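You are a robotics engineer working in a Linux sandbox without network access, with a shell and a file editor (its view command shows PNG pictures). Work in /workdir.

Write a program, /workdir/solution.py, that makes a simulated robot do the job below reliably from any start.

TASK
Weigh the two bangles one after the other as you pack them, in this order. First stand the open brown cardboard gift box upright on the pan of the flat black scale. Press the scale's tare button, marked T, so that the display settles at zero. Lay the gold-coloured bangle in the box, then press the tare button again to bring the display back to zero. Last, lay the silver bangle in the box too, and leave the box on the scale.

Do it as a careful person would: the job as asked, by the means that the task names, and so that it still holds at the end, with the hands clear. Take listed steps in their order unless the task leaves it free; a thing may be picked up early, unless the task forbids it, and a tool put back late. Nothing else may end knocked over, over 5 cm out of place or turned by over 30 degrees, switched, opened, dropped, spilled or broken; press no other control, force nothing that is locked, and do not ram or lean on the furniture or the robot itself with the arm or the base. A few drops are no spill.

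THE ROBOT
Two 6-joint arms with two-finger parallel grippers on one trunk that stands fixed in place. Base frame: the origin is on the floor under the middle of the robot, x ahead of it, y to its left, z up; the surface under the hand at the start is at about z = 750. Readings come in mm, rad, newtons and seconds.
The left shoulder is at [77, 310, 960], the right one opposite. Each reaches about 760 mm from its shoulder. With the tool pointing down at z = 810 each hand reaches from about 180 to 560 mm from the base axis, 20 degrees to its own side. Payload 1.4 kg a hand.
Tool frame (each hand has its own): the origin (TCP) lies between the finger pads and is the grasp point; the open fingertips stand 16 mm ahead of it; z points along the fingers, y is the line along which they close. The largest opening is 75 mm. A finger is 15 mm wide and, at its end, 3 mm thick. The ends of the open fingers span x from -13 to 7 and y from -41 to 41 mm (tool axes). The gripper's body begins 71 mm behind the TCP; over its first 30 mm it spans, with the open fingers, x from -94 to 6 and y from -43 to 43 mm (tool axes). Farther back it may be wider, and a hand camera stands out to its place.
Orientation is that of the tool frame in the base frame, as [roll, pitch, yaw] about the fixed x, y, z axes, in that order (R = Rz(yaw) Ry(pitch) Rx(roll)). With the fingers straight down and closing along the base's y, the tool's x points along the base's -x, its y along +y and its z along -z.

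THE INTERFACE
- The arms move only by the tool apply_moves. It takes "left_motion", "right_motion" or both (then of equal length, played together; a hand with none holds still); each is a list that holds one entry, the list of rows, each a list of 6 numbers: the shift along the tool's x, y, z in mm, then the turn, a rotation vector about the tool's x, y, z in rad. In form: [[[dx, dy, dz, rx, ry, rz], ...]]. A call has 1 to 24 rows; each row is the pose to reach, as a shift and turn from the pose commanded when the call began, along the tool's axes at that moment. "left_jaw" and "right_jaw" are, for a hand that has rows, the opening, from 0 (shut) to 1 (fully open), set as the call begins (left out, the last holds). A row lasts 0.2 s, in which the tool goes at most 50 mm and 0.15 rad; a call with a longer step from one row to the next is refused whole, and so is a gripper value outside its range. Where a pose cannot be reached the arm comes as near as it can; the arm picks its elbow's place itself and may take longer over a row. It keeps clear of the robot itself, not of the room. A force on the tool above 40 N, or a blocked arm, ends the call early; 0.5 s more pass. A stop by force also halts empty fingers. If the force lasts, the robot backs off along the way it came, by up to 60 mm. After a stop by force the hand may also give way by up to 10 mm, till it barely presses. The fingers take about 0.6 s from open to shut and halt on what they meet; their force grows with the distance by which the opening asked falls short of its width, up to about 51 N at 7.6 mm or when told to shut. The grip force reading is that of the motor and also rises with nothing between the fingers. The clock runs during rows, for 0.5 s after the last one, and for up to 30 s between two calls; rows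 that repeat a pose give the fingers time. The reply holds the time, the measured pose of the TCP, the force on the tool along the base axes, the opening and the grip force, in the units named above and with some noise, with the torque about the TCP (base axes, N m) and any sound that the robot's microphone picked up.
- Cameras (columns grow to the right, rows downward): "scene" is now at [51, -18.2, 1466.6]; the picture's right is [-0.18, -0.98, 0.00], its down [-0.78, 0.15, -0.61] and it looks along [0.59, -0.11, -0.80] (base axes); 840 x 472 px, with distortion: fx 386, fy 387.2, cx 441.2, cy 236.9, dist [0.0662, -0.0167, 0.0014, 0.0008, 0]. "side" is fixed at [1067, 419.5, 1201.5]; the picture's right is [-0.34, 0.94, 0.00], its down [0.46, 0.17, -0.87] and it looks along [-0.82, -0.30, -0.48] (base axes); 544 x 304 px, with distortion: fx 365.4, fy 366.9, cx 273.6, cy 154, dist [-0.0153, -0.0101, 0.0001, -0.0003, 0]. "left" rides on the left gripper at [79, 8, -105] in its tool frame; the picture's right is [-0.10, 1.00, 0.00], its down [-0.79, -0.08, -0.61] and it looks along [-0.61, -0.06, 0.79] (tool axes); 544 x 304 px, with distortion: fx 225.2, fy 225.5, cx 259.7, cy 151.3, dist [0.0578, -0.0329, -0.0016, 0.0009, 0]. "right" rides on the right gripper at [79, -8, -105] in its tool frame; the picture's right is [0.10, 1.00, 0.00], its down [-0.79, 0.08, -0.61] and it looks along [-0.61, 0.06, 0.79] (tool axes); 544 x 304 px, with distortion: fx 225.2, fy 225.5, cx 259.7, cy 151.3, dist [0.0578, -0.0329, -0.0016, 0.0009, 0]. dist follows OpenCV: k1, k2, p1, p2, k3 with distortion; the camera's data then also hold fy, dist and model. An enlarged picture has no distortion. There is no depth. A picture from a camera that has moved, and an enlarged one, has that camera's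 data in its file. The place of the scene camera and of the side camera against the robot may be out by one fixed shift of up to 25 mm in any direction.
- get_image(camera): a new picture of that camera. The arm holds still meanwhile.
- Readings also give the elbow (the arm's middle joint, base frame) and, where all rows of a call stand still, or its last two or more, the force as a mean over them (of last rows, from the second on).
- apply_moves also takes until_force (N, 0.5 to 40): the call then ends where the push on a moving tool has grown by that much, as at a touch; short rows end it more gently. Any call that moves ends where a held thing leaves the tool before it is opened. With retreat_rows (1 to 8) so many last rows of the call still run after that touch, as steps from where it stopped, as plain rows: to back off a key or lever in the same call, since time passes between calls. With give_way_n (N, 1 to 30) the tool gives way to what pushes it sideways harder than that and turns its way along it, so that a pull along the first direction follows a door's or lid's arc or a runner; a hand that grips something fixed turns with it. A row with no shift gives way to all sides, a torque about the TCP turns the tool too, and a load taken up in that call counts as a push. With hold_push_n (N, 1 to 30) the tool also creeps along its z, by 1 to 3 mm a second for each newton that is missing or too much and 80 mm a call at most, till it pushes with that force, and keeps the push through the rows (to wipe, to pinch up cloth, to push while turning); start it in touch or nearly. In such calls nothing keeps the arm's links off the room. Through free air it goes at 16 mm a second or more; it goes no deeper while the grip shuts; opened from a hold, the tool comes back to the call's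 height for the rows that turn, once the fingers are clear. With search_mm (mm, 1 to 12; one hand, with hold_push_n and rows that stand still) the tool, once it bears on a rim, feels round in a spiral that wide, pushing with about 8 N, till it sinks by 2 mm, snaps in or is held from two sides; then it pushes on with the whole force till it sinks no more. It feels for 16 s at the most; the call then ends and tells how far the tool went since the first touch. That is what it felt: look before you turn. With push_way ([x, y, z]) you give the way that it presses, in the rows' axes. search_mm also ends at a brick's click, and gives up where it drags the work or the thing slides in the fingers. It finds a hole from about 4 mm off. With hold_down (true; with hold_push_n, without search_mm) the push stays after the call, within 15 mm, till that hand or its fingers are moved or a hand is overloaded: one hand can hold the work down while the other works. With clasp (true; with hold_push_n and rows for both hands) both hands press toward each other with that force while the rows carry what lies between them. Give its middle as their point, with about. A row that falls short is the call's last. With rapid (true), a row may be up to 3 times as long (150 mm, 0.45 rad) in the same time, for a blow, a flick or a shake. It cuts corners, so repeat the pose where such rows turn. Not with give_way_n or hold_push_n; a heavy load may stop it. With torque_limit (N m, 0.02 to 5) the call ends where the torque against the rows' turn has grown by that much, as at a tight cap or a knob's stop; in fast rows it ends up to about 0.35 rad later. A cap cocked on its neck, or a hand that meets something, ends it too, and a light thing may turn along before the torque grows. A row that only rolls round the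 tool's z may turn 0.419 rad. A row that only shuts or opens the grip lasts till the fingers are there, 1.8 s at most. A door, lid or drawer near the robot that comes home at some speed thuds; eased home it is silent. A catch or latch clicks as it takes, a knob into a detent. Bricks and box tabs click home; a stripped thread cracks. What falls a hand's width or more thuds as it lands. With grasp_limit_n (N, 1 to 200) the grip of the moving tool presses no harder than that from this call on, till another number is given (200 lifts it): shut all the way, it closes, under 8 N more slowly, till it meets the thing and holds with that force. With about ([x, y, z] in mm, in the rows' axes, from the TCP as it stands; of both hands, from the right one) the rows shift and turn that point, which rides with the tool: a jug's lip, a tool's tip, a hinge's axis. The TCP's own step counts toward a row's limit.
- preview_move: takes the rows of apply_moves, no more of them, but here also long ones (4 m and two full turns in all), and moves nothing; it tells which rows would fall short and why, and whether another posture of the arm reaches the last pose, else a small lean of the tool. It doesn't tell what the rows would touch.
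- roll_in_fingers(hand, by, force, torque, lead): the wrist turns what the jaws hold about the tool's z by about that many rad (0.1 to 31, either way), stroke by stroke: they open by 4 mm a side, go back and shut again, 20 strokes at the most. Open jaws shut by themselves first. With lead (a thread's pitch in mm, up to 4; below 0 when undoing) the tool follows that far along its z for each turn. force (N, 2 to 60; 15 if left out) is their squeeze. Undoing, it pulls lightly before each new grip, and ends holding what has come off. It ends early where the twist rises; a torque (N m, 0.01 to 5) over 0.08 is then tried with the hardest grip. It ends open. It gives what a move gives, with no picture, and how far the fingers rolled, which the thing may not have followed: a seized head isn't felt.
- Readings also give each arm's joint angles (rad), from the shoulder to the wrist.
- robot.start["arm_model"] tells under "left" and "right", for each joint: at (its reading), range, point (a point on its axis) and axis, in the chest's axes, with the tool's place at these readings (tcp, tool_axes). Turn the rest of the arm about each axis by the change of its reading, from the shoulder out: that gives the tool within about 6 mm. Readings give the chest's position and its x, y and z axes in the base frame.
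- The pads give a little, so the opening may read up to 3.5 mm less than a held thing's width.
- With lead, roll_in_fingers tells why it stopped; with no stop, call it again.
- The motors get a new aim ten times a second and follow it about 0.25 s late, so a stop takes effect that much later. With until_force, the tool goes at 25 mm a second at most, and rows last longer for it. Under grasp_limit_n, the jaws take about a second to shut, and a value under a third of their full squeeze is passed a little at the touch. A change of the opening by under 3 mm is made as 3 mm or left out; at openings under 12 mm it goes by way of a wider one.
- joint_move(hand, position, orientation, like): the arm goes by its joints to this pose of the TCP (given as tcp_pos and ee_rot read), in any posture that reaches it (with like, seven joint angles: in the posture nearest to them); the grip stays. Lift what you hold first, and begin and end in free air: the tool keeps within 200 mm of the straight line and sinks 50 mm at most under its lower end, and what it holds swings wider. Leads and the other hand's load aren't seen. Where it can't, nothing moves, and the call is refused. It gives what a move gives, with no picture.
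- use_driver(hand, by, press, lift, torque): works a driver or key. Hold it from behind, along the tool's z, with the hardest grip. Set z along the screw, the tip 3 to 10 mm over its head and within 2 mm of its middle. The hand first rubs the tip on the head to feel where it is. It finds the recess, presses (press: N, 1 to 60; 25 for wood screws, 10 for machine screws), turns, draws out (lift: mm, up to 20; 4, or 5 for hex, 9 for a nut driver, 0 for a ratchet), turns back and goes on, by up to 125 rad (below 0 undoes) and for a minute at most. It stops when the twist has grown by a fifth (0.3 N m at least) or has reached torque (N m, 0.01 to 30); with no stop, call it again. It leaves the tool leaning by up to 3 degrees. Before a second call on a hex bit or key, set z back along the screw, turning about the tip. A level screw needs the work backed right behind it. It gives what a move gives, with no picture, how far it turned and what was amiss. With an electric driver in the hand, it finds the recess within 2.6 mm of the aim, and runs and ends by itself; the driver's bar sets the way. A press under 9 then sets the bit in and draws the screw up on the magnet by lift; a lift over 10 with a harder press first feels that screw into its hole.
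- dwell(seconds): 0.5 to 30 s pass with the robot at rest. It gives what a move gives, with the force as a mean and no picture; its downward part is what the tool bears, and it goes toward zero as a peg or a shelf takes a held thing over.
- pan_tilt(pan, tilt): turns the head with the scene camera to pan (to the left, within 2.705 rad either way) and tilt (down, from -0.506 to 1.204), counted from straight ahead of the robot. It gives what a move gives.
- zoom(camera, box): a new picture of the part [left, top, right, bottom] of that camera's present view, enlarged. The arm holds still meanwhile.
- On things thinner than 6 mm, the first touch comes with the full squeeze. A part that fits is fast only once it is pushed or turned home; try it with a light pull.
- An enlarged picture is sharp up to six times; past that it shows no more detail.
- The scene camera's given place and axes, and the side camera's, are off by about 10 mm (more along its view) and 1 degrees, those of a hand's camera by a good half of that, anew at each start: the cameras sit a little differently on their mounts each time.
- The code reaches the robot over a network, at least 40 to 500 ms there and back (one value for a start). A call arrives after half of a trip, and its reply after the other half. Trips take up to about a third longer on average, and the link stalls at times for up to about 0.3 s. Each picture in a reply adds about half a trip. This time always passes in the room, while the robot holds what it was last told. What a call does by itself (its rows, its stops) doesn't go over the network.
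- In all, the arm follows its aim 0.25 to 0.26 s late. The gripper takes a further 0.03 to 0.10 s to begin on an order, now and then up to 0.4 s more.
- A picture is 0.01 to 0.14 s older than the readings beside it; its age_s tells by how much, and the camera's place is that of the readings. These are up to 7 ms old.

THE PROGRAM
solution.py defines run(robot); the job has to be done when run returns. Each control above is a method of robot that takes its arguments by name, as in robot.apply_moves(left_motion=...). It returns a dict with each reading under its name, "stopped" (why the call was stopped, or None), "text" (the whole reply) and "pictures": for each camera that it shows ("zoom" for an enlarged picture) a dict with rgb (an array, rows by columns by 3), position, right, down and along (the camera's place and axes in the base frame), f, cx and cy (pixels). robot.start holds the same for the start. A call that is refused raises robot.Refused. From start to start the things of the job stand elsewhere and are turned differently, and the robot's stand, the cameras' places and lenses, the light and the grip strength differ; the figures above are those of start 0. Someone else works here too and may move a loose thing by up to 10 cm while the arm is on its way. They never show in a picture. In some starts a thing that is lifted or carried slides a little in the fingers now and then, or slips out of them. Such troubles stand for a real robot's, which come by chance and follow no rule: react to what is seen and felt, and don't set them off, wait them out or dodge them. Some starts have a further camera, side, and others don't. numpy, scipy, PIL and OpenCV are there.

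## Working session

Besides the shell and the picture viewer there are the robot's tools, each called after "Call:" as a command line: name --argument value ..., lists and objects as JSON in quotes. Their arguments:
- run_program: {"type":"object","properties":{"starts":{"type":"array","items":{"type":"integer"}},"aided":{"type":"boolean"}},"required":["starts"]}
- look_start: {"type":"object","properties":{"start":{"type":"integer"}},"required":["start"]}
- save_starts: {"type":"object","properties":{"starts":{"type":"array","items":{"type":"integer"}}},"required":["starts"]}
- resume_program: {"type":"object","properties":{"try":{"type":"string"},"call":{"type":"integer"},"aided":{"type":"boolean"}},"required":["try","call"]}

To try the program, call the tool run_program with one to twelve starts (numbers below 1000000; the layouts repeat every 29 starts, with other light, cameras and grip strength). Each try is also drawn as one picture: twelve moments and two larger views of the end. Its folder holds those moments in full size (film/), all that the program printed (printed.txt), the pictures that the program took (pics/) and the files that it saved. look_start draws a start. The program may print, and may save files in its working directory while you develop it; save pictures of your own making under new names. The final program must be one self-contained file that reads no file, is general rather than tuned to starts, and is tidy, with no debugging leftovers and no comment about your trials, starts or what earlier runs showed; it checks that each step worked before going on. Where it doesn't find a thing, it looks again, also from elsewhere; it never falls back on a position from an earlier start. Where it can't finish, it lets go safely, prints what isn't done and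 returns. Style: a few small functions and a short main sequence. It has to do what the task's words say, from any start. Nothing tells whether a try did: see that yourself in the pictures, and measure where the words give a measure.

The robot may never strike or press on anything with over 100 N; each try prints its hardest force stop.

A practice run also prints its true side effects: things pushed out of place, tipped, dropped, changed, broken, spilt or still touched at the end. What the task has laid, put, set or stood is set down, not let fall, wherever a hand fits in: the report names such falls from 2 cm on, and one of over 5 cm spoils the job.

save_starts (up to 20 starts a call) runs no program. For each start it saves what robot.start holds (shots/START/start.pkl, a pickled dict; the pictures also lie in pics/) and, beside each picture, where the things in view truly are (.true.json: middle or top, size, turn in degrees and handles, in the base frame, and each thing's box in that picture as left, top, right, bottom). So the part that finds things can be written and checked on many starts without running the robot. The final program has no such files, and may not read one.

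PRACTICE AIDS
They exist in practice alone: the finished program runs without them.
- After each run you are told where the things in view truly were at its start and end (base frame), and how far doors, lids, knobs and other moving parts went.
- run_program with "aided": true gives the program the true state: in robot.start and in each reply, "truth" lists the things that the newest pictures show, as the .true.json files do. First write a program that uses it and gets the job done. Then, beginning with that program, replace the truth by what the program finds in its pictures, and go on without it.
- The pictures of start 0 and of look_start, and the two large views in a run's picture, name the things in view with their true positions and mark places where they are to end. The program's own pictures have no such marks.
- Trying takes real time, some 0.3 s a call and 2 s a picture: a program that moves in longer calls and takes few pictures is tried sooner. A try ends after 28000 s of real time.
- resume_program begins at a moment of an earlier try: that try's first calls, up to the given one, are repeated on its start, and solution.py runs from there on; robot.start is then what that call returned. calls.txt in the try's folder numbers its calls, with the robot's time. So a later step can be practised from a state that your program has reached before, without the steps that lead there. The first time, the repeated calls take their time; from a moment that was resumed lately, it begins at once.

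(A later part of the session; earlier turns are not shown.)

Call:
run_program --starts '[78,81,92,61,41,42,43,44,45,46,47,48]'

```text
start 78: the program ran to its end; ended at 452 s after 280 calls; force stops 0; side effects: none; picture: runs/011_start78/film.png
truly, at the start (base frame, mm): gift box middle [266.0, 611.0, 764.0], turned 15.0 degrees; kitchen scale pan top [328.0, 350.0, 768.0], turned -90.0 degrees; kitchen scale tare button middle [224.0, 295.0, 769.0], slid to -0.0 (shut 0.0, open 2.0); brass bangle middle [217.0, 63.0, 752.0], turned 159.0 degrees; gift box top [266.0, 611.0, 751.0], turned 15.0 degrees; silver bangle middle [328.0, 74.0, 752.0], turned 105.0 degrees; kitchen scale middle [310.0, 350.0, 759.0], turned -90.0 degrees; teaspoon middle [540.0, 50.0, 757.0], turned -5.0 degrees; pliers middle [528.0, 212.0, 758.0], turned -20.0 degrees; ruler middle [600.0, 120.0, 751.0], turned 2.0 degrees
truly, at the end (base frame, mm): gift box middle [327.0, 349.0, 782.0], turned 14.0 degrees; kitchen scale pan top [328.0, 350.0, 768.0], turned -90.0 degrees; kitchen scale tare button middle [224.0, 295.0, 769.0], slid to -0.0 (shut 0.0, open 2.0); brass bangle middle [217.0, 63.0, 752.0], turned 159.0 degrees; gift box top [327.0, 349.0, 769.0], turned 14.0 degrees; silver bangle middle [328.0, 74.0, 752.0], turned 105.0 degrees; kitchen scale middle [310.0, 350.0, 759.0], turned -90.0 degrees
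truly, parts that move: kitchen scale tare button slides from 0 (shut) to 2 (open) mm: -0 at the start, -0 to -0 on the way, -0 at the end; bead organiser lid turns from 0 (shut) to 110 (open) degrees: -0 at the start, -0 to -0 on the way, -0 at the end; 4 mm gold ring lid turns from 0 (shut) to 105 (open) degrees: -0 at the start, -0 to -0 on the way, -0 at the end; 4 mm silver ring lid turns from 0 (shut) to 105 (open) degrees: -0 at the start, -0 to -0 on the way, -0 at the end; 5 mm gold ring lid turns from 0 (shut) to 105 (open) degrees: -0 at the start, -0 to -0 on the way, -0 at the end; 5 mm silver ring lid turns from 0 (shut) to 105 (open) degrees: -0 at the start, -0 to -0 on the way, -0 at the end
Setback: the left hand can't line up with the scale
Setback: the left hand can't line up with the scale
Setback: the left hand can't line up with the scale
Setback: the left hand can't line up with the scale
Setback: the left hand can't line up with the scale
Setback: the left hand can't line up with the scale
Not done: tare the box; lay the gold bangle in the box; tare the gold bangle; lay the silver bangle in the box; leave the box on the scale

start 81: the program ran to its end; ended at 227 s after 149 calls; force stops 0; side effects: none; picture: runs/011_start81/film.png
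truly, at the start (base frame, mm): gift box middle [776.0, 182.0, 764.0], turned -162.0 degrees; kitchen scale pan top [585.0, -20.0, 768.0], turned -135.0 degrees; kitchen scale tare button middle [473.0, 15.0, 769.0], slid to -0.0 (shut 0.0, open 2.0); brass bangle middle [357.0, -88.0, 752.0], turned -96.0 degrees; gift box top [776.0, 182.0, 751.0], turned -162.0 degrees; silver bangle middle [441.0, -237.0, 752.0], turned -64.0 degrees; pliers middle [630.0, -259.0, 758.0], turned -65.0 degrees; kitchen scale middle [573.0, -7.0, 759.0], turned -135.0 degrees; teaspoon middle [523.0, -382.0, 757.0], turned -50.0 degrees; ruler middle [615.0, -375.0, 751.0], turned -43.0 degrees
truly, at the end (base frame, mm): gift box middle [572.0, -23.0, 782.0], turned 168.0 degrees; kitchen scale pan top [585.0, -20.0, 768.0], turned -135.0 degrees; kitchen scale tare button middle [473.0, 15.0, 769.0], slid to -0.0 (shut 0.0, open 2.0); brass bangle middle [581.0, -18.0, 772.0], turned -113.0 degrees; gift box top [572.0, -23.0, 769.0], turned 168.0 degrees; silver bangle middle [574.0, -19.0, 777.0], turned -66.0 degrees
truly, parts that move: kitchen scale tare button slides from 0 (shut) to 2 (open) mm: -0 at the start, -0 to 1.3 on the way, -0 at the end; bead organiser lid turns from 0 (shut) to 110 (open) degrees: -0 at the start, -0 to -0 on the way, -0 at the end
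ZERO? None 56
inside True [6.3 3.3 8.2] tilt 0.0 call 92
inside True [-1.4  3.1  8.8] tilt 0.5 call 96
head check gold bangle True
ZERO? None 108
inside True [1.8 2.8 2.8] tilt 0.0 call 143
inside True [ 5.8 -8.3 -1.6] tilt 2.5 call 147
head check silver bangle True
Done: both bangles are weighed and lie in the box on the scale.

start 92: the program ran to its end; ended at 231 s after 160 calls; force stops 0; side effects: none; picture: runs/011_start92/film.png
truly, at the start (base frame, mm): gift box middle [612.0, 165.0, 764.0], turned -43.0 degrees; kitchen scale pan top [585.0, -20.0, 768.0], turned -135.0 degrees; kitchen scale tare button middle [473.0, 15.0, 769.0], slid to -0.0 (shut 0.0, open 2.0); brass bangle middle [360.0, -234.0, 752.0], turned 126.0 degrees; gift box top [612.0, 165.0, 751.0], turned -43.0 degrees; silver bangle middle [453.0, -117.0, 752.0], turned 17.0 degrees; kitchen scale middle [573.0, -7.0, 759.0], turned -135.0 degrees; pliers middle [630.0, -259.0, 758.0], turned -65.0 degrees; teaspoon middle [523.0, -382.0, 757.0], turned -50.0 degrees
truly, at the end (base frame, mm): gift box middle [581.0, -25.0, 782.0], turned -21.0 degrees; kitchen scale pan top [585.0, -20.0, 768.0], turned -135.0 degrees; kitchen scale tare button middle [473.0, 15.0, 769.0], slid to -0.0 (shut 0.0, open 2.0); brass bangle middle [592.0, -20.0, 772.0], turned 113.0 degrees; gift box top [581.0, -25.0, 769.0], turned -21.0 degrees; silver bangle middle [579.0, -26.0, 776.0], turned 9.0 degrees
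truly, parts that move: kitchen scale tare button slides from 0 (shut) to 2 (open) mm: -0 at the start, -0 to 2 on the way, -0 at the end; bead organiser lid turns from 0 (shut) to 110 (open) degrees: -0 at the start, -0 to -0 on the way, -0 at the end
ZERO? None 58
inside True [6.  6.7 3.5] tilt 0.0 call 99
inside True [-3.   6.3 14.5] tilt 1.2 call 103
head check gold bangle True
ZERO? None 117
inside True [-7.8 -8.4  1.7] tilt 0.0 call 154
inside True [ 5.   0.2 -2.6] tilt 5.5 call 158
head check silver bangle True
Done: both bangles are weighed and lie in the box on the scale.

start 61: the program ran to its end; ended at 384 s after 205 calls; force stops 0; side effects: none; picture: runs/011_start61/film.png
truly, at the start (base frame, mm): gift box middle [696.0, 113.0, 764.0], turned -175.0 degrees; kitchen scale pan top [550.0, -55.0, 768.0], turned -135.0 degrees; kitchen scale tare button middle [438.0, -21.0, 769.0], slid to -0.0 (shut 0.0, open 2.0); brass bangle middle [337.0, -274.0, 752.0], turned 79.0 degrees; gift box top [696.0, 113.0, 751.0], turned -175.0 degrees; silver bangle middle [438.0, -212.0, 752.0], turned 122.0 degrees; kitchen scale middle [537.0, -42.0, 759.0], turned -135.0 degrees; pliers middle [595.0, -294.0, 758.0], turned -65.0 degrees; teaspoon middle [488.0, -417.0, 757.0], turned -50.0 degrees; ruler middle [580.0, -410.0, 751.0], turned -43.0 degrees
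truly, at the end (base frame, mm): gift box middle [561.0, -43.0, 782.0], turned 164.0 degrees; kitchen scale pan top [550.0, -55.0, 768.0], turned -135.0 degrees; kitchen scale tare button middle [438.0, -21.0, 769.0], slid to -0.0 (shut 0.0, open 2.0); brass bangle middle [567.0, -39.0, 772.0], turned 75.0 degrees; gift box top [561.0, -43.0, 769.0], turned 164.0 degrees; silver bangle middle [565.0, -42.0, 777.0], turned 116.0 degrees; teaspoon middle [488.0, -417.0, 757.0], turned -50.0 degrees
truly, parts that move: kitchen scale tare button slides from 0 (shut) to 2 (open) mm: -0 at the start, -0 to 2 on the way, -0 at the end; bead organiser lid turns from 0 (shut) to 110 (open) degrees: -0 at the start, -0 to -0 on the way, -0 at the end
ZERO? False 61
ZERO? False 67
Setback: the display isn't at zero
inside True [ 5.1 -3.3  2.2] tilt 0.0 call 145
head check gold bangle False
inside True [ 1.5 -2.7  5.2] tilt 0.0 call 199
inside True [ 2.8 -8.1  2.1] tilt 0.5 call 203
head check silver bangle True
Done: both bangles are weighed and lie in the box on the scale.

start 41: the program ran to its end; ended at 295 s after 191 calls; force stops 0; side effects: none; picture: runs/011_start41/film.png
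truly, at the start (base frame, mm): gift box middle [706.0, 93.0, 764.0], turned -148.0 degrees; kitchen scale pan top [479.0, -55.0, 768.0], turned -135.0 degrees; kitchen scale tare button middle [367.0, -21.0, 769.0], slid to -0.0 (shut 0.0, open 2.0); brass bangle middle [233.0, -205.0, 752.0], turned -60.0 degrees; gift box top [706.0, 93.0, 751.0], turned -148.0 degrees; silver bangle middle [327.0, -146.0, 752.0], turned 157.0 degrees; pliers middle [524.0, -294.0, 758.0], turned -65.0 degrees; teaspoon middle [417.0, -417.0, 757.0], turned -50.0 degrees; kitchen scale middle [467.0, -42.0, 759.0], turned -135.0 degrees; ruler middle [509.0, -410.0, 751.0], turned -43.0 degrees
truly, at the end (base frame, mm): gift box middle [480.0, -57.0, 782.0], turned -137.0 degrees; kitchen scale pan top [479.0, -55.0, 768.0], turned -135.0 degrees; kitchen scale tare button middle [367.0, -21.0, 769.0], slid to -0.0 (shut 0.0, open 2.0); brass bangle middle [474.0, -62.0, 772.0], turned -2.0 degrees; gift box top [480.0, -57.0, 769.0], turned -137.0 degrees; silver bangle middle [485.0, -53.0, 776.0], turned 160.0 degrees; teaspoon middle [417.0, -417.0, 757.0], turned -50.0 degrees
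truly, parts that move: kitchen scale tare button slides from 0 (shut) to 2 (open) mm: -0 at the start, -0 to 1.9 on the way, -0 at the end; bead organiser lid turns from 0 (shut) to 110 (open) degrees: -0 at the start, -0 to -0 on the way, -0 at the end; 4 mm gold ring lid turns from 0 (shut) to 105 (open) degrees: -0 at the start, -0 to -0 on the way, -0 at the end
Setback: it is out of the left arm's reach
Setback: the left hand can't see the box
ZERO? False 81
inside True [-8.6 -7.5  8.4] tilt 0.0 call 119
inside True [-4.5  0.7  1.6] tilt 0.2 call 123
head check gold bangle True
ZERO? False 140
inside False [17.1 -0.6  6.4] tilt 0.0 call 182
Setback: the silver bangle isn't seen to lie in the box
inside True [10.  -4.7 -0.9] tilt 7.9 call 187
inside True [10.1 -4.7 -0.9] tilt 7.9 call 189
head check silver bangle True
Done: both bangles are weighed and lie in the box on the scale.

start 42: the program ran to its end; ended at 226 s after 150 calls; force stops 0; side effects: none; picture: runs/011_start42/film.png
truly, at the start (base frame, mm): gift box middle [617.0, 226.0, 764.0], turned 54.0 degrees; kitchen scale pan top [515.0, -20.0, 768.0], turned -135.0 degrees; kitchen scale tare button middle [402.0, 15.0, 769.0], slid to -0.0 (shut 0.0, open 2.0); brass bangle middle [298.0, -105.0, 752.0], turned -60.0 degrees; gift box top [617.0, 226.0, 751.0], turned 54.0 degrees; silver bangle middle [351.0, -267.0, 752.0], turned 105.0 degrees; kitchen scale middle [502.0, -7.0, 759.0], turned -135.0 degrees; pliers middle [559.0, -259.0, 758.0], turned -65.0 degrees; teaspoon middle [453.0, -382.0, 757.0], turned -50.0 degrees; ruler middle [544.0, -375.0, 751.0], turned -43.0 degrees
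truly, at the end (base frame, mm): gift box middle [508.0, -37.0, 782.0], turned 57.0 degrees; kitchen scale pan top [515.0, -20.0, 768.0], turned -135.0 degrees; kitchen scale tare button middle [402.0, 15.0, 769.0], slid to -0.0 (shut 0.0, open 2.0); brass bangle middle [513.0, -34.0, 772.0], turned -24.0 degrees; gift box top [508.0, -37.0, 769.0], turned 57.0 degrees; silver bangle middle [509.0, -35.0, 777.0], turned 116.0 degrees; teaspoon middle [453.0, -382.0, 757.0], turned -50.0 degrees
truly, parts that move: kitchen scale tare button slides from 0 (shut) to 2 (open) mm: -0 at the start, -0 to 2 on the way, -0 at the end; bead organiser lid turns from 0 (shut) to 110 (open) degrees: -0 at the start, -0 to -0 on the way, -0 at the end
ZERO? None 59
inside True [ 2.1 -3.1  1. ] tilt 0.0 call 93
inside True [ 1.  -2.3  1.3] tilt 1.2 call 97
head check gold bangle True
ZERO? None 109
inside True [0.7 1.8 5.2] tilt 0.0 call 144
inside True [ 4.2 -4.8  0.2] tilt 1.8 call 148
head check silver bangle True
Done: both bangles are weighed and lie in the box on the scale.

start 43: the program ran to its end; ended at 228 s after 143 calls; force stops 0; side effects: none; picture: runs/011_start43/film.png
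truly, at the start (base frame, mm): gift box middle [719.0, 210.0, 764.0], turned -18.0 degrees; kitchen scale pan top [515.0, 51.0, 768.0], turned -135.0 degrees; kitchen scale tare button middle [402.0, 86.0, 769.0], slid to -0.0 (shut 0.0, open 2.0); brass bangle middle [332.0, 34.0, 752.0], turned -123.0 degrees; gift box top [719.0, 210.0, 751.0], turned -18.0 degrees; silver bangle middle [315.0, -140.0, 752.0], turned -44.0 degrees; pliers middle [559.0, -188.0, 758.0], turned -65.0 degrees; teaspoon middle [453.0, -311.0, 757.0], turned -50.0 degrees; ruler middle [544.0, -304.0, 751.0], turned -43.0 degrees; kitchen scale middle [502.0, 64.0, 759.0], turned -135.0 degrees; 8 mm purple pearl bead middle [742.0, -186.0, 758.0], turned 176.0 degrees; 8 mm purple pearl bead middle [746.0, -178.0, 758.0], turned -88.0 degrees; 10 mm green pearl bead middle [766.0, -189.0, 759.0], turned 169.0 degrees; 10 mm green pearl bead middle [772.0, -197.0, 759.0], turned -174.0 degrees; 10 mm green pearl bead middle [773.0, -208.0, 759.0], turned -108.0 degrees
truly, at the end (base frame, mm): gift box middle [506.0, 49.0, 782.0], turned 1.0 degrees; kitchen scale pan top [515.0, 51.0, 768.0], turned -135.0 degrees; kitchen scale tare button middle [402.0, 86.0, 769.0], slid to -0.0 (shut 0.0, open 2.0); brass bangle middle [508.0, 47.0, 772.0], turned -111.0 degrees; gift box top [506.0, 49.0, 769.0], turned 1.0 degrees; silver bangle middle [509.0, 46.0, 777.0], turned -25.0 degrees; teaspoon middle [453.0, -311.0, 757.0], turned -50.0 degrees
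truly, parts that move: kitchen scale tare button slides from 0 (shut) to 2 (open) mm: -0 at the start, -0 to 1.3 on the way, -0 at the end
ZERO? None 54
inside True [ 3.8 -3.8  6.3] tilt 0.0 call 89
inside True [-6.7 -3.2 13.6] tilt 1.4 call 92
head check gold bangle True
ZERO? None 104
inside True [ 5.9 -1.9  7.4] tilt 0.0 call 138
inside True [ 8.6 -2.8  0.3] tilt 0.2 call 141
head check silver bangle True
Done: both bangles are weighed and lie in the box on the scale.

start 44: the program ran to its end; ended at 264 s after 151 calls; force stops 0; side effects: none; picture: runs/011_start44/film.png
truly, at the start (base frame, mm): gift box middle [694.0, 154.0, 764.0], turned 118.0 degrees; kitchen scale pan top [550.0, 16.0, 768.0], turned -135.0 degrees; kitchen scale tare button middle [438.0, 50.0, 769.0], slid to -0.0 (shut 0.0, open 2.0); brass bangle middle [318.0, -102.0, 752.0], turned -160.0 degrees; gift box top [694.0, 154.0, 751.0], turned 118.0 degrees; silver bangle middle [417.0, -175.0, 752.0], turned 149.0 degrees; pliers middle [595.0, -223.0, 758.0], turned -65.0 degrees; kitchen scale middle [537.0, 28.0, 759.0], turned -135.0 degrees; teaspoon middle [488.0, -346.0, 757.0], turned -50.0 degrees; ruler middle [580.0, -339.0, 751.0], turned -43.0 degrees
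truly, at the end (base frame, mm): gift box middle [540.0, 7.0, 782.0], turned 76.0 degrees; kitchen scale pan top [550.0, 16.0, 768.0], turned -135.0 degrees; kitchen scale tare button middle [438.0, 50.0, 769.0], slid to -0.0 (shut 0.0, open 2.0); brass bangle middle [546.0, 8.0, 772.0], turned -132.0 degrees; gift box top [540.0, 7.0, 769.0], turned 76.0 degrees; silver bangle middle [545.0, 5.0, 777.0], turned 162.0 degrees
truly, parts that move: kitchen scale tare button slides from 0 (shut) to 2 (open) mm: -0 at the start, -0 to 0.9 on the way, -0 at the end; bead organiser lid turns from 0 (shut) to 110 (open) degrees: -0 at the start, -0 to -0 on the way, -0 at the end; top third bead cabinet drawer slides from 0 (shut) to 125 (open) mm: 0 at the start, 0 to 0 on the way, 0 at the end; middle third bead cabinet drawer slides from 0 (shut) to 125 (open) mm: 0 at the start, 0 to 0 on the way, 0 at the end
ZERO? None 57
inside True [ 1.5 -4.4  1.8] tilt 0.0 call 91
inside True [ 1.7 -0.5  5.4] tilt 0.3 call 95
head check gold bangle True
ZERO? None 106
inside True [ 1.7 -5.3  6. ] tilt 0.0 call 144
inside True [9.5 0.8 2.4] tilt 0.1 call 149
head check silver bangle True
Done: both bangles are weighed and lie in the box on the scale.

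start 45: the program ran to its end; ended at 236 s after 151 calls; force stops 0; side effects: none; picture: runs/011_start45/film.png
truly, at the start (base frame, mm): gift box middle [662.0, 277.0, 764.0], turned 46.0 degrees; kitchen scale pan top [515.0, 51.0, 768.0], turned -135.0 degrees; kitchen scale tare button middle [402.0, 86.0, 769.0], slid to -0.0 (shut 0.0, open 2.0); brass bangle middle [245.0, -89.0, 752.0], turned -44.0 degrees; gift box top [662.0, 277.0, 751.0], turned 46.0 degrees; silver bangle middle [356.0, -161.0, 752.0], turned 179.0 degrees; pliers middle [559.0, -188.0, 758.0], turned -65.0 degrees; teaspoon middle [453.0, -311.0, 757.0], turned -50.0 degrees; ruler middle [544.0, -304.0, 751.0], turned -43.0 degrees; kitchen scale middle [502.0, 64.0, 759.0], turned -135.0 degrees
truly, at the end (base frame, mm): gift box middle [510.0, 52.0, 782.0], turned 16.0 degrees; kitchen scale pan top [515.0, 51.0, 768.0], turned -135.0 degrees; kitchen scale tare button middle [402.0, 86.0, 769.0], slid to -0.0 (shut 0.0, open 2.0); brass bangle middle [512.0, 50.0, 772.0], turned 104.0 degrees; gift box top [510.0, 52.0, 769.0], turned 16.0 degrees; silver bangle middle [515.0, 58.0, 777.0], turned -180.0 degrees; teaspoon middle [453.0, -311.0, 757.0], turned -50.0 degrees
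truly, parts that move: kitchen scale tare button slides from 0 (shut) to 2 (open) mm: -0 at the start, -0 to 1.5 on the way, -0 at the end; bead organiser lid turns from 0 (shut) to 110 (open) degrees: -0 at the start, -0 to -0 on the way, -0 at the end
ZERO? None 57
inside True [ 5.9 -4.7  9.8] tilt 0.0 call 95
inside True [-6.9 -1.8 11.7] tilt 1.0 call 98
head check gold bangle True
ZERO? None 111
inside True [12.3 11.   8.1] tilt 0.0 call 145
inside False [13.8  3.1 -2.7] tilt 4.9 call 149
head check silver bangle False
Done: both bangles are weighed and lie in the box on the scale.

start 46: the program ran to its end; ended at 255 s after 157 calls; force stops 0; side effects: none; picture: runs/011_start46/film.png
truly, at the start (base frame, mm): gift box middle [627.0, 221.0, 764.0], turned -164.0 degrees; kitchen scale pan top [550.0, 16.0, 768.0], turned -135.0 degrees; kitchen scale tare button middle [438.0, 50.0, 769.0], slid to -0.0 (shut 0.0, open 2.0); brass bangle middle [373.0, -20.0, 752.0], turned -155.0 degrees; gift box top [627.0, 221.0, 751.0], turned -164.0 degrees; silver bangle middle [359.0, -204.0, 752.0], turned 61.0 degrees; pliers middle [595.0, -223.0, 758.0], turned -65.0 degrees; kitchen scale middle [537.0, 28.0, 759.0], turned -135.0 degrees; teaspoon middle [488.0, -346.0, 757.0], turned -50.0 degrees; ruler middle [580.0, -339.0, 751.0], turned -43.0 degrees
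truly, at the end (base frame, mm): gift box middle [547.0, 17.0, 782.0], turned -164.0 degrees; kitchen scale pan top [550.0, 16.0, 768.0], turned -135.0 degrees; kitchen scale tare button middle [438.0, 50.0, 769.0], slid to -0.0 (shut 0.0, open 2.0); brass bangle middle [555.0, 11.0, 772.0], turned -141.0 degrees; gift box top [547.0, 17.0, 769.0], turned -164.0 degrees; silver bangle middle [551.0, 18.0, 777.0], turned 60.0 degrees; teaspoon middle [488.0, -346.0, 757.0], turned -50.0 degrees
truly, parts that move: kitchen scale tare button slides from 0 (shut) to 2 (open) mm: -0 at the start, -0 to 0.9 on the way, -0 at the end; bead organiser lid turns from 0 (shut) to 110 (open) degrees: -0 at the start, -0 to -0 on the way, -0 at the end
ZERO? None 53
inside True [ 6.5 -4.3  9.7] tilt 0.0 call 95
inside True [ 1.3 -7.1  6. ] tilt 0.7 call 99
head check gold bangle True
ZERO? None 111
inside True [3.  2.4 4.2] tilt 0.0 call 151
inside True [ 8.9 -1.   0.8] tilt 0.9 call 155
head check silver bangle True
Done: both bangles are weighed and lie in the box on the scale.

start 47: the program ran to its end; ended at 217 s after 147 calls; force stops 0; side effects: none; picture: runs/011_start47/film.png
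truly, at the start (base frame, mm): gift box middle [659.0, 166.0, 764.0], turned -53.0 degrees; kitchen scale pan top [550.0, 16.0, 768.0], turned -135.0 degrees; kitchen scale tare button middle [438.0, 50.0, 769.0], slid to -0.0 (shut 0.0, open 2.0); brass bangle middle [344.0, -117.0, 752.0], turned -139.0 degrees; gift box top [659.0, 166.0, 751.0], turned -53.0 degrees; silver bangle middle [437.0, -171.0, 752.0], turned -33.0 degrees; kitchen scale middle [537.0, 28.0, 759.0], turned -135.0 degrees; pliers middle [595.0, -223.0, 758.0], turned -65.0 degrees; teaspoon middle [488.0, -346.0, 757.0], turned -50.0 degrees; ruler middle [580.0, -339.0, 751.0], turned -43.0 degrees
truly, at the end (base frame, mm): gift box middle [545.0, 12.0, 782.0], turned -14.0 degrees; kitchen scale pan top [550.0, 16.0, 768.0], turned -135.0 degrees; kitchen scale tare button middle [438.0, 50.0, 769.0], slid to -0.0 (shut 0.0, open 2.0); brass bangle middle [551.0, 13.0, 772.0], turned -116.0 degrees; gift box top [545.0, 12.0, 769.0], turned -14.0 degrees; silver bangle middle [552.0, 19.0, 777.0], turned -35.0 degrees
truly, parts that move: kitchen scale tare button slides from 0 (shut) to 2 (open) mm: -0 at the start, -0 to 2 on the way, -0 at the end; bead organiser lid turns from 0 (shut) to 110 (open) degrees: -0 at the start, -0 to -0 on the way, -0 at the end
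ZERO? None 56
inside True [-0.5 -3.5  2.5] tilt 0.0 call 91
inside True [-0.5 -1.3  5.2] tilt 0.6 call 95
head check gold bangle True
ZERO? None 107
inside True [5.2 4.7 2.4] tilt 0.0 call 141
inside True [12.4  9.8 -2.1] tilt 0.8 call 145
head check silver bangle True
Done: both bangles are weighed and lie in the box on the scale.

start 48: the program ran to its end; ended at 265 s after 186 calls; force stops 0; side effects: none; picture: runs/011_start48/film.png
truly, at the start (base frame, mm): gift box middle [656.0, 143.0, 764.0], turned 162.0 degrees; kitchen scale pan top [550.0, 16.0, 768.0], turned -135.0 degrees; kitchen scale tare button middle [438.0, 50.0, 769.0], slid to -0.0 (shut 0.0, open 2.0); brass bangle middle [286.0, -116.0, 752.0], turned -176.0 degrees; gift box top [656.0, 143.0, 751.0], turned 163.0 degrees; silver bangle middle [482.0, -125.0, 752.0], turned 135.0 degrees; pliers middle [595.0, -223.0, 758.0], turned -65.0 degrees; teaspoon middle [488.0, -346.0, 757.0], turned -50.0 degrees; kitchen scale middle [537.0, 28.0, 759.0], turned -135.0 degrees; ruler middle [580.0, -339.0, 751.0], turned -43.0 degrees
truly, at the end (base frame, mm): gift box middle [542.0, 11.0, 782.0], turned 167.0 degrees; kitchen scale pan top [550.0, 16.0, 768.0], turned -135.0 degrees; kitchen scale tare button middle [438.0, 50.0, 769.0], slid to -0.0 (shut 0.0, open 2.0); brass bangle middle [546.0, 13.0, 772.0], turned -60.0 degrees; gift box top [542.0, 11.0, 769.0], turned 167.0 degrees; silver bangle middle [546.0, 14.0, 777.0], turned 146.0 degrees
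truly, parts that move: kitchen scale tare button slides from 0 (shut) to 2 (open) mm: -0 at the start, -0 to 1.1 on the way, -0 at the end; bead organiser lid turns from 0 (shut) to 110 (open) degrees: -0 at the start, -0 to -0 on the way, -0 at the end
ZERO? None 85
inside True [ 5.2 -6.   8.5] tilt 0.0 call 126
inside True [-2.8 -0.2  9. ] tilt 0.5 call 130
head check gold bangle True
ZERO? None 141
inside True [ 5.2 -1.6  6.6] tilt 0.0 call 180
inside True [11.2  6.1 -2.9] tilt 0.8 call 184
head check silver bangle True
Done: both bangles are weighed and lie in the box on the scale.
```

```bash
cd /workdir && grep -n "on pan" -m2 runs/011_start78/debug.txt; awk '/on pan/{c++} c>=2' runs/011_start78/debug.txt | cut -c1-150 | head -44; echo ======61; sed -n '/-- put box/,/transfer gold/p' runs/011_start61/debug.txt | cut -c1-150 | head -110
```

```text
45:   [] on pan [ 0.9 -0.8  1.1]
48:   [] on pan [ 1.  -0.9  1.3]
   [] on pan [ 1.  -0.9  1.3]
[47] l n10 to[217.6 289.9 867. ] err[ 0.2  1.  -0.9] ang[ 0.2 -0.1  0.3] w26.6   
   [48] find scale m0.60 s0.86 p[310.  355.3 773.6] d[ 7.7 11.   5.6] yaw-89 tilt0.4 cpu1.1
[49] l n3 to[217.7 290.8 906.1] err[-0.2  0.1 -0.5] ang[0.1 0.1 0.1] w0.0   
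   [50] find scale m0.69 s0.79 p[311.3 356.  772.1] d[ 8.9 11.8  4.1] yaw-89 tilt0.6 cpu1.1
[51] l n3 to[225.3 300.9 869.9] err[-1.4 -0.7 -1.7] ang[-0.2  0.1 -0.3] w0.0   
   [52] find scale m0.69 s0.70 p[309.6 356.9 771. ] d[-0.2  1.2  0.1] yaw-90 tilt0.2 cpu1.2
[53] l n4 to[225.1 301.8 809.7] err[ 0.6 -0.1  0.4] ang[ 0.1 -0.  -0.1] w0.0   
   [54] find scale m0.64 s0.47 p[310.7 358.6 769.2] d[ 1.1  2.2 -1.6] yaw-90 tilt2.1 cpu1.1
[55] l n2 to[225.7 301.6 850.1] err[ 0.4 -0.3  1.2] ang[-0.   0.3  0.5] w0.0   
   [56] find scale m0.69 s0.66 p[310.3 358.1 769.3] d[ 0.7  1.6 -1.5] yaw-90 tilt1.0 cpu1.1
[57] l n4 to[227.4 301.6 911.3] err[-0.4 -0.8  0. ] ang[0. 0. 0.] w0.0   
[58] l n3 to[224.  303.5 866.5] err[-0.3 -0.8  0.2] ang[-0.1  0.3 -0.1] w0.0   
   [59] find scale m0.67 s0.72 p[308.4 356.7 769.3] d[-0.5 -0.9  1.8] yaw-90 tilt0.9 cpu1.1
[60] l n4 to[225.3 302.3 809.7] err[-0.4  0.4 -0.6] ang[-0.1 -0.1 -0.1] w0.0   
   [61] find scale m0.60 s0.47 p[310.  358.1 769.8] d[ 0.1  1.2 -1. ] yaw-90 tilt1.7 cpu1.1
[62] l n3 to[224.8 302.8 849.1] err[ 0.9  0.5 -0.3] ang[ 0.2  0.2 -0.1] w0.0   
   [63] find scale m0.65 s0.66 p[310.  356.4 770.8] d[ 0.1 -0.5  0.1] yaw-90 tilt0.0 cpu1.1
[64] l n3 to[225.7 303.1 908.8] err[ 0.4 -0.7  0.1] ang[0.  0.1 0.1] w0.0   
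[65] l n7 to[225.4 301.9 809.9] err[-0.3  0.1  0.2] ang[ 0.1 -0.1  0.5] w0.0   
   [66] find scale m0.63 s0.51 p[303.6 367.6 767.6] d[-6.3 11.2 -3.3] yaw-83 tilt5.2 cpu1.1
[67] l n2 to[225.  301.9 850.1] err[ 0.6 -0.2  0.3] ang[-0.1  0.1  0.1] w0.0   
   [68] find scale m0.67 s0.64 p[310.1 355.4 770.7] d[ 0.1 -1.  -0.1] yaw-90 tilt0.1 cpu1.2
[69] l n4 to[225.6 301.6 910.4] err[ 0.5 -0.3  0. ] ang[0. 0. 0.] w0.0   
[70] l n7 to[225.2 301.  809.6] err[ 0.6  0.3 -0.2] ang[-0.   0.2  0.2] w0.0   
   [71] find scale m0.63 s0.47 p[310.7 357.8 768.8] d[ 0.8  2.3 -1.8] yaw-90 tilt1.8 cpu1.2
[72] l n2 to[226.  301.3 849.4] err[ 0.  -0.5  0.5] ang[-0.2  0.2  0. ] w0.0   
   [73] find scale m0.67 s0.65 p[310.  356.7 768.9] d[ 0.1  1.2 -1.8] yaw-90 tilt0.6 cpu1.2
[74] l n4 to[227.1 301.  909.9] err[ 0.5 -0.6  0.5] ang[0.  0.  0.1] w0.0   
[75] l n7 to[224.2 302.4 806.9] err[-0.7 -0.4 -0.1] ang[-0.1  0.2 -0.4] w0.0   
   [76] find scale m0.64 s0.45 p[303.9 371.1 764.2] d[-5.2 14.4 -3.7] yaw-83 tilt5.8 cpu1.1
[77] l n2 to[223.7 302.1 846.8] err[ 1.3 -0.2  1.4] ang[-0.1  0.   0. ] w0.0   
   [78] find scale m0.67 s0.65 p[309.4 356.  769.9] d[ 0.3 -0.6  2. ] yaw-90 tilt0.6 cpu1.2
[79] l n3 to[224.6 302.1 908.2] err[1.6 0.  0.4] ang[ 0.   0.2 -0. ] w0.0   
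[80] l n7 to[225.5 301.6 809.7] err[ 0.2 -0.2 -1.3] ang[0.  0.1 0. ] w0.0   
Setback: the left hand can't line up with the scale
[81] l n4 to[225.7 301.4 850. ] err[1.4 0.  1.3] ang[-0.1  0.1  0.1] w0.0   
[82] l n11 to[ 143.2  514.4 1000. ] err[ 0.8 -0.5  0.6] ang[-0.1  0.   0.1] w74.9   
   [83] find scale m0.97 s1.00 p[302.2 344.1 768.3] d[-0.1 -0.1  0.3] yaw-90 tilt0.1 cpu0.0
   [84] find box m0.96 s1.00 p[320.1 343.4 769. ] d[ 0.6  0.1 -0.4] yaw15 tilt0.8 cpu0.0
   [] on pan [ 0.9 -0.8  1. ]
[85] l n10 to[218.1 289.8 867. ] err[1.1 0.  1.3] ang[ 0.  -0.   0.1] w38.2   
   [86] find scale m0.65 s0.92 p[309.5 352.5 773.8] d[6.6 8.3 5.8] yaw-89 tilt1.2 cpu1.2
[87] l n4 to[227.  297.7 814.8] err[-1.1  1.1 -0.9] ang[ 0.3 -0.2 -0.2] w0.4   
======61
-- put box
   [29] refine box m0.85 s0.69 p[707.7 107.6 795.3] d[-0.4  1.1  3.7] yaw-90 tilt23.8 cpu0.1
   [29] held shift [-0.6  1.2 -3.7] turn [-0.3  0.7 -0. ]
[30] l n13 to[513.8 -30.1 803.6] err[-0.6  1.3  2.5] ang[ 0.1  0.4 -0. ] w0.4   
   [31] refine box m0.90 s0.69 p[559.2 -39.9 788. ] d[-0.   0.3 -0. ] yaw-98 tilt4.7 cpu0.0
   [31] held shift [ 0.3 -0.1 -0.2] turn [-0.  -0.  -0.2]
   [32] find scale m0.87 s0.66 p[540.3 -42.  766.5] d[-11.8 -16.   -1.5] yaw-139 tilt2.8 cpu1.3
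[33] l n2 to[500.1 -49.  802.2] err[ 1.5 -1.1  4.2] ang[-0.  -0.   0.1] w0.4   
   [34] refine box m0.88 s0.69 p[547.7 -60.9 788.6] d[-0.   0.1 -0. ] yaw-97 tilt5.0 cpu0.1
   [34] held shift [ 0.1 -0.  -0. ] turn [ 0.  -0.1  0. ]
   [35] find scale m0.98 s0.46 p[541.5 -44.6 763.9] d[ 2.2 -1.  -2.6] yaw-139 tilt0.8 cpu0.5
[36] l n2 to[502.7 -50.1 794.2] err[-0.5  1.3 -2.8] ang[ 0.3  0.4 -0.2] w0.4   
[37] l n1 to[502.7 -50.1 789.2] err[-0.3  0.2 -0.1] ang[0.2 0.3 0. ] w0.4   
[38] l n1 to[502.7 -50.1 784.2] err[1.1 0.2 4.7] ang[ 0.  -0.1  0.1] w0.4   
[39] l n2 to[502.7 -50.1 779.2] err[-0.6 -2.2  7.7] ang[-0.7  0.  -0.3] w0.4   
[40] l n2 to[502.7 -50.1 774.2] err[ 0.7 -0.5 12.7] ang[-0.7  0.2  0.1] w0.4   
[41] l n4 to[503.4 -50.6 786.9] err[-0.5 -0.5 -1.6] ang[ 0.1  0.2 -0.1] w12.5   
[42] l n6 to[502.4 -28.5 824.2] err[ 0.2  1.7 -1.1] ang[0.1 0.3 0.2] w12.5   
[43] l n2 to[502.3  -9.3 853.4] err[-1.2  1.3 -1.4] ang[0.2 0.4 0. ] w12.5   
[45] l n39 to[ 143.2  514.3 1000. ] err[ 0.8 -1.2  1.8] ang[ 0.3 -0.   0.3] w74.9   
   [46] find scale m0.98 s1.00 p[551.8 -26.  768.3] d[-0.3  0.   0.3] yaw-135 tilt0.1 cpu0.0
   [47] find box m0.97 s1.00 p[558.3 -43.7 768.2] d[-6.5 -5.   0.2] yaw-3 tilt0.6 cpu0.0
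   [] on pan [ 8.9 -1.2  0.2]
   [48] find scale m0.98 s1.00 p[552.8 -25.6 767.9] d[ 0.  -0.  -0.1] yaw-135 tilt0.0 cpu0.0
   [49] find box m0.97 s1.00 p[557.8 -43.9 768.7] d[-0.5 -0.2  0.5] yaw-3 tilt0.6 cpu0.0
   [] on pan [ 9.  -1.6  0.7]
[51] r n26 to[454.2  -5.3 867. ] err[-0.9  0.3  2.1] ang[ 0.7  0.  -0.1] w0.0   
   [52] find scale m0.84 s0.84 p[537.5 -35.2 768.4] d[-15.1  -9.3   0.4] yaw-135 tilt0.7 cpu1.1
[53] r n4 to[437.9 -14.8 806.5] err[-0.5 -0.4 -1.8] ang[-0.1  0.5 -0. ] w0.0   
   [54] find scale m0.77 s0.70 p[535.6 -34.7 769.9] d[-0.8  0.6  2.4] yaw-135 tilt0.2 cpu1.1
[55] r n2 to[437.  -14.3 796.6] err[ 0.8 -0.6  1.5] ang[ 0.   0.1 -0. ] w0.0   
[56] r n1 to[437.  -14.3 791.6] err[-1.6 -2.  -4.4] ang[-0.2  0.6  0. ] w0.0   
[57] r n1 to[437.  -14.3 786.6] err[-1.5 -1.7  0.4] ang[-0.3  0.5  0.1] w0.0   
[58] r n1 to[437.  -14.3 781.6] err[-2.  -1.4  3.3] ang[-0.2  0.5  0.1] w0.0 CLICK  
[59] r n5 to[435.  -15.7 838.6] err[ 1.2 -1.5 -2. ] ang[-0.1  0.1 -0.1] w0.0   
   [62] find scale m0.79 s0.81 p[534.5 -36.7 768.4] d[-1.  -1.9 -1.2] yaw-135 tilt1.1 cpu1.1
   [61] zero False
ZERO? False 61
[63] r n2 to[436.2 -17.2 850. ] err[0.9 1.2 0.5] ang[ 0.2 -0.3  0.1] w0.0   
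[65] r n25 to[ 143.2 -514.5 1000. ] err[-0.   0.9  0.8] ang[-0.4  0.4  0.1] w74.9   
   [66] find scale m0.91 s1.00 p[553.3 -25.8 767.1] d[ 0.7  0.1 -0.9] yaw-135 tilt0.1 cpu1.0
   [67] zero False
ZERO? False 67
Setback: the display isn't at zero
   [68] find scale m0.91 s1.00 p[551.3 -25.8 768.7] d[-0.5  0.   0.7] yaw-135 tilt0.1 cpu1.0
   [69] find box m0.95 s1.00 p[547.5  -0.5 770.3] d[-10.3  43.5   1.6] yaw-3 tilt0.6 cpu1.2
-- transfer box
[70] r n24 to[510.5 -73.3 866. ] err[ 0.5 -0.5 -0.3] ang[-0.   0.3  0.2] w74.9   
   [71] find scale m0.62 s0.44 p[537.9 -34.4 769.4] d[-15.   -9.1   1.4] yaw-136 tilt0.8 cpu1.1
-- take box
[72] r n3 to[505.3 -43.7 867.6] err[ 0.8 -1.4 -0.4] ang[ 0.1  0.2 -0.2] w24.3   
   [73] find box m0.93 s1.00 p[532.9  -9.1 770.3] d[-14.5  -8.7   0. ] yaw87 tilt1.9 cpu0.7
[74] r n3 to[508.3 -55.1 826. ] err[-1.1 -1.4 -5.9] ang[-0.5  0.9 -0. ] w24.3   
   [75] find box m0.84 s0.88 p[532.9 -13.7 769. ] d[ 1.7 -1.8  0.1] yaw87 tilt0.2 cpu1.6
[76] r n1 to[509.9 -56.6 826.3] err[-2.7 -1.5 -3.9] ang[-0.5  0.8 -0.1] w24.3   
   [77] find box m0.85 s0.89 p[533.4 -14.3 769.9] d[ 0.5 -0.8  0.7] yaw87 tilt0.2 cpu1.6
[78] r n5 to[524.9 -58.  795.4] err[0.7 1.8 2.5] ang[ 0.1  0.4 -0.2] w24.3   
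[79] r n6 to[525.6 -56.2 797.9] err[ 0.  -0.1  0.9] ang[-0.1  0.4  0.2] w0.4  {'grasp_limit_n': 20} 
[80] r n3 to[525.6 -56.3 826.8] err[2.4 1.1 2.7] ang[-0.   0.1 -0. ] w0.4   
-- put box
   [81] refine box m0.88 s0.71 p[535.4 -10.9 801.1] d[-1.1  0.  -3.8] yaw-3 tilt1.5 cpu0.0
   [81] held shift [ 2.6 -0.1  3. ] turn [0.2 0.6 0.3]
[82] r n5 to[544.3 -82.2 810.4] err[1.7 1.2 0.9] ang[-0.2  0.4  0.3] w0.4   
   [83] refine box m0.90 s0.71 p[561.4 -39.6 781.6] d[-0.1  0.  -0. ] yaw-15 tilt0.5 cpu0.0
   [83] held shift [ 0.1 -0.  -0. ] turn [ 0.1 -0.1  0. ]
   [84] find scale m0.94 s0.18 p[537.7 -37.3 769. ] d[-15.1 -12.    1. ] yaw-136 tilt0.7 cpu0.4
[85] r n1 to[544.4 -82.2 805.4] err[0.1 0.4 1.1] ang[-0.3  0.4 -0.2] w0.4   
[86] r n1 to[544.4 -82.2 800.4] err[0.6 0.3 3.2] ang[-0.   0.2 -0. ] w0.4   
[87] r n2 to[544.4 -82.2 795.4] err[1.4 0.7 4.7] ang[ 0.1 -0.1 -0.1] w0.8   
[88] r n2 to[544.4 -82.2 790.4] err[3.4 2.2 8. ] ang[ 0.4 -0.7 -0. ] w0.8   
[89] r n2 to[544.4 -82.2 785.4] err[ 4.4  2.7 12.4] ang[ 0.5 -0.9 -0.1] w0.8   
[90] r n4 to[548.8 -79.5 797.8] err[-2.1 -1.2 -5.7] ang[-0.5  1.2  0. ] w12.5   
[91] r n6 to[529.  -75.7 833.2] err[0.9 0.8 3. ] ang[0.1 0.5 0.3] w12.5   
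[92] r n2 to[516.4 -71.1 868.3] err[2.1 1.2 3.8] ang[ 0.1 -0.1  0.2] w12.5   
[94] r n25 to[ 143.2 -514.5 1000. ] err[1.4 1.3 5.6] ang[-0.5  0.2  0.1] w74.9   
   [95] find scale m0.96 s1.00 p[552.9 -25.4 767.9] d[ 0.1 -0.  -0.1] yaw-135 tilt0.1 cpu0.0
   [96] find box m0.95 s1.00 p[577.7 -27.1 769.9] d[12.2 11.   1.9] yaw75 tilt0.5 cpu0.7
   [] on pan [-17.    1.1   1.9]
[98] r n26 to[453.7  -5.  867. ] err[-0.1  1.4  3.4] ang[ 0.6 -0.   0.3] w0.0   
   [99] find scale m0.80 s0.84 p[537.8 -34.7 768.1] d[-14.4  -9.1   0.1] yaw-135 tilt1.0 cpu1.1
[100] r n5 to[437.9 -15.2 806.3] err[ 0.3 -0.8 -1.2] ang[-0.   0.4 -0.2] w0.0   
   [101] find scale m0.77 s0.69 p[535.9 -37.8 772.1] d[-0.5 -2.1  4.9] yaw-136 tilt1.1 cpu1.2
[102] r n1 to[437.6 -15.2 810.3] err[ 1.2 -1.1  0.9] ang[ 0.1  0.  -0.1] w0.0   
   [103] find scale m0.80 s0.79 p[534.2 -34.2 771.1] d[-1.5  3.  -0.2] yaw-136 tilt0.3 cpu1.3
[104] r n2 to[436.1 -13.1 798.6] err[-0.6  0.7  0.5] ang[ 0.1 -0.1  0.1] w0.0   
[105] r n1 to[436.1 -13.1 793.6] err[-2.1 -1.4 -2.7] ang[-0.3  0.5 -0.1] w0.0   
[106] r n1 to[436.1 -13.1 788.6] err[-2.1 -1.2 -1.6] ang[-0.4  0.5  0.2] w0.0   
[107] r n1 to[436.1 -13.1 783.6] err[-1.4 -1.8  2.1] ang[-0.2  0.4 -0.1] w0.0 CLICK  
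[108] r n5 to[434.7 -14.9 840.6] err[-0.1 -0.5 -1.2] ang[ 0.1 -0.1 -0.1] w0.0   
   [111] find scale m0.82 s0.81 p[535.  -35.3 770.5] d[ 0.6 -0.9 -1. ] yaw-135 tilt0.4 cpu1.1
   [110] zero True
[112] r n1 to[434.6 -15.4 850. ] err[-0.4 -0.3 -0.4] ang[0. 0. 0.] w0.0   
[114] r n25 to[ 143.2 -514.5 1000. ] err[0.3 0.6 0.6] ang[-0.3 -0.  -0.1] w74.9   
   [115] find scale m0.95 s1.00 p[552.6 -25.5 767.4] d[ 0.4  0.  -0.6] yaw-135 tilt0.1 cpu0.0
   [116] zero True
   [117] find scale m0.96 s1.00 p[550.9 -25.8 768.7] d[-0.6 -0.1  0.7] yaw-135 tilt0.1 cpu0.0
   [118] find box m0.95 s1.00 p[577.3 -27.5 770.2] d[-0.4 -0.4  0.3] yaw75 tilt0.5 cpu0.1
   [] on pan [-16.9   0.7   2.2]
   [119] find gold bangle m0.97 s1.00 p[ 352.9 -259.6  745.3] d[ 3.6  0.3 -7.2] yaw-0 tilt1.0 cpu0.0
-- transfer gold bangle
```

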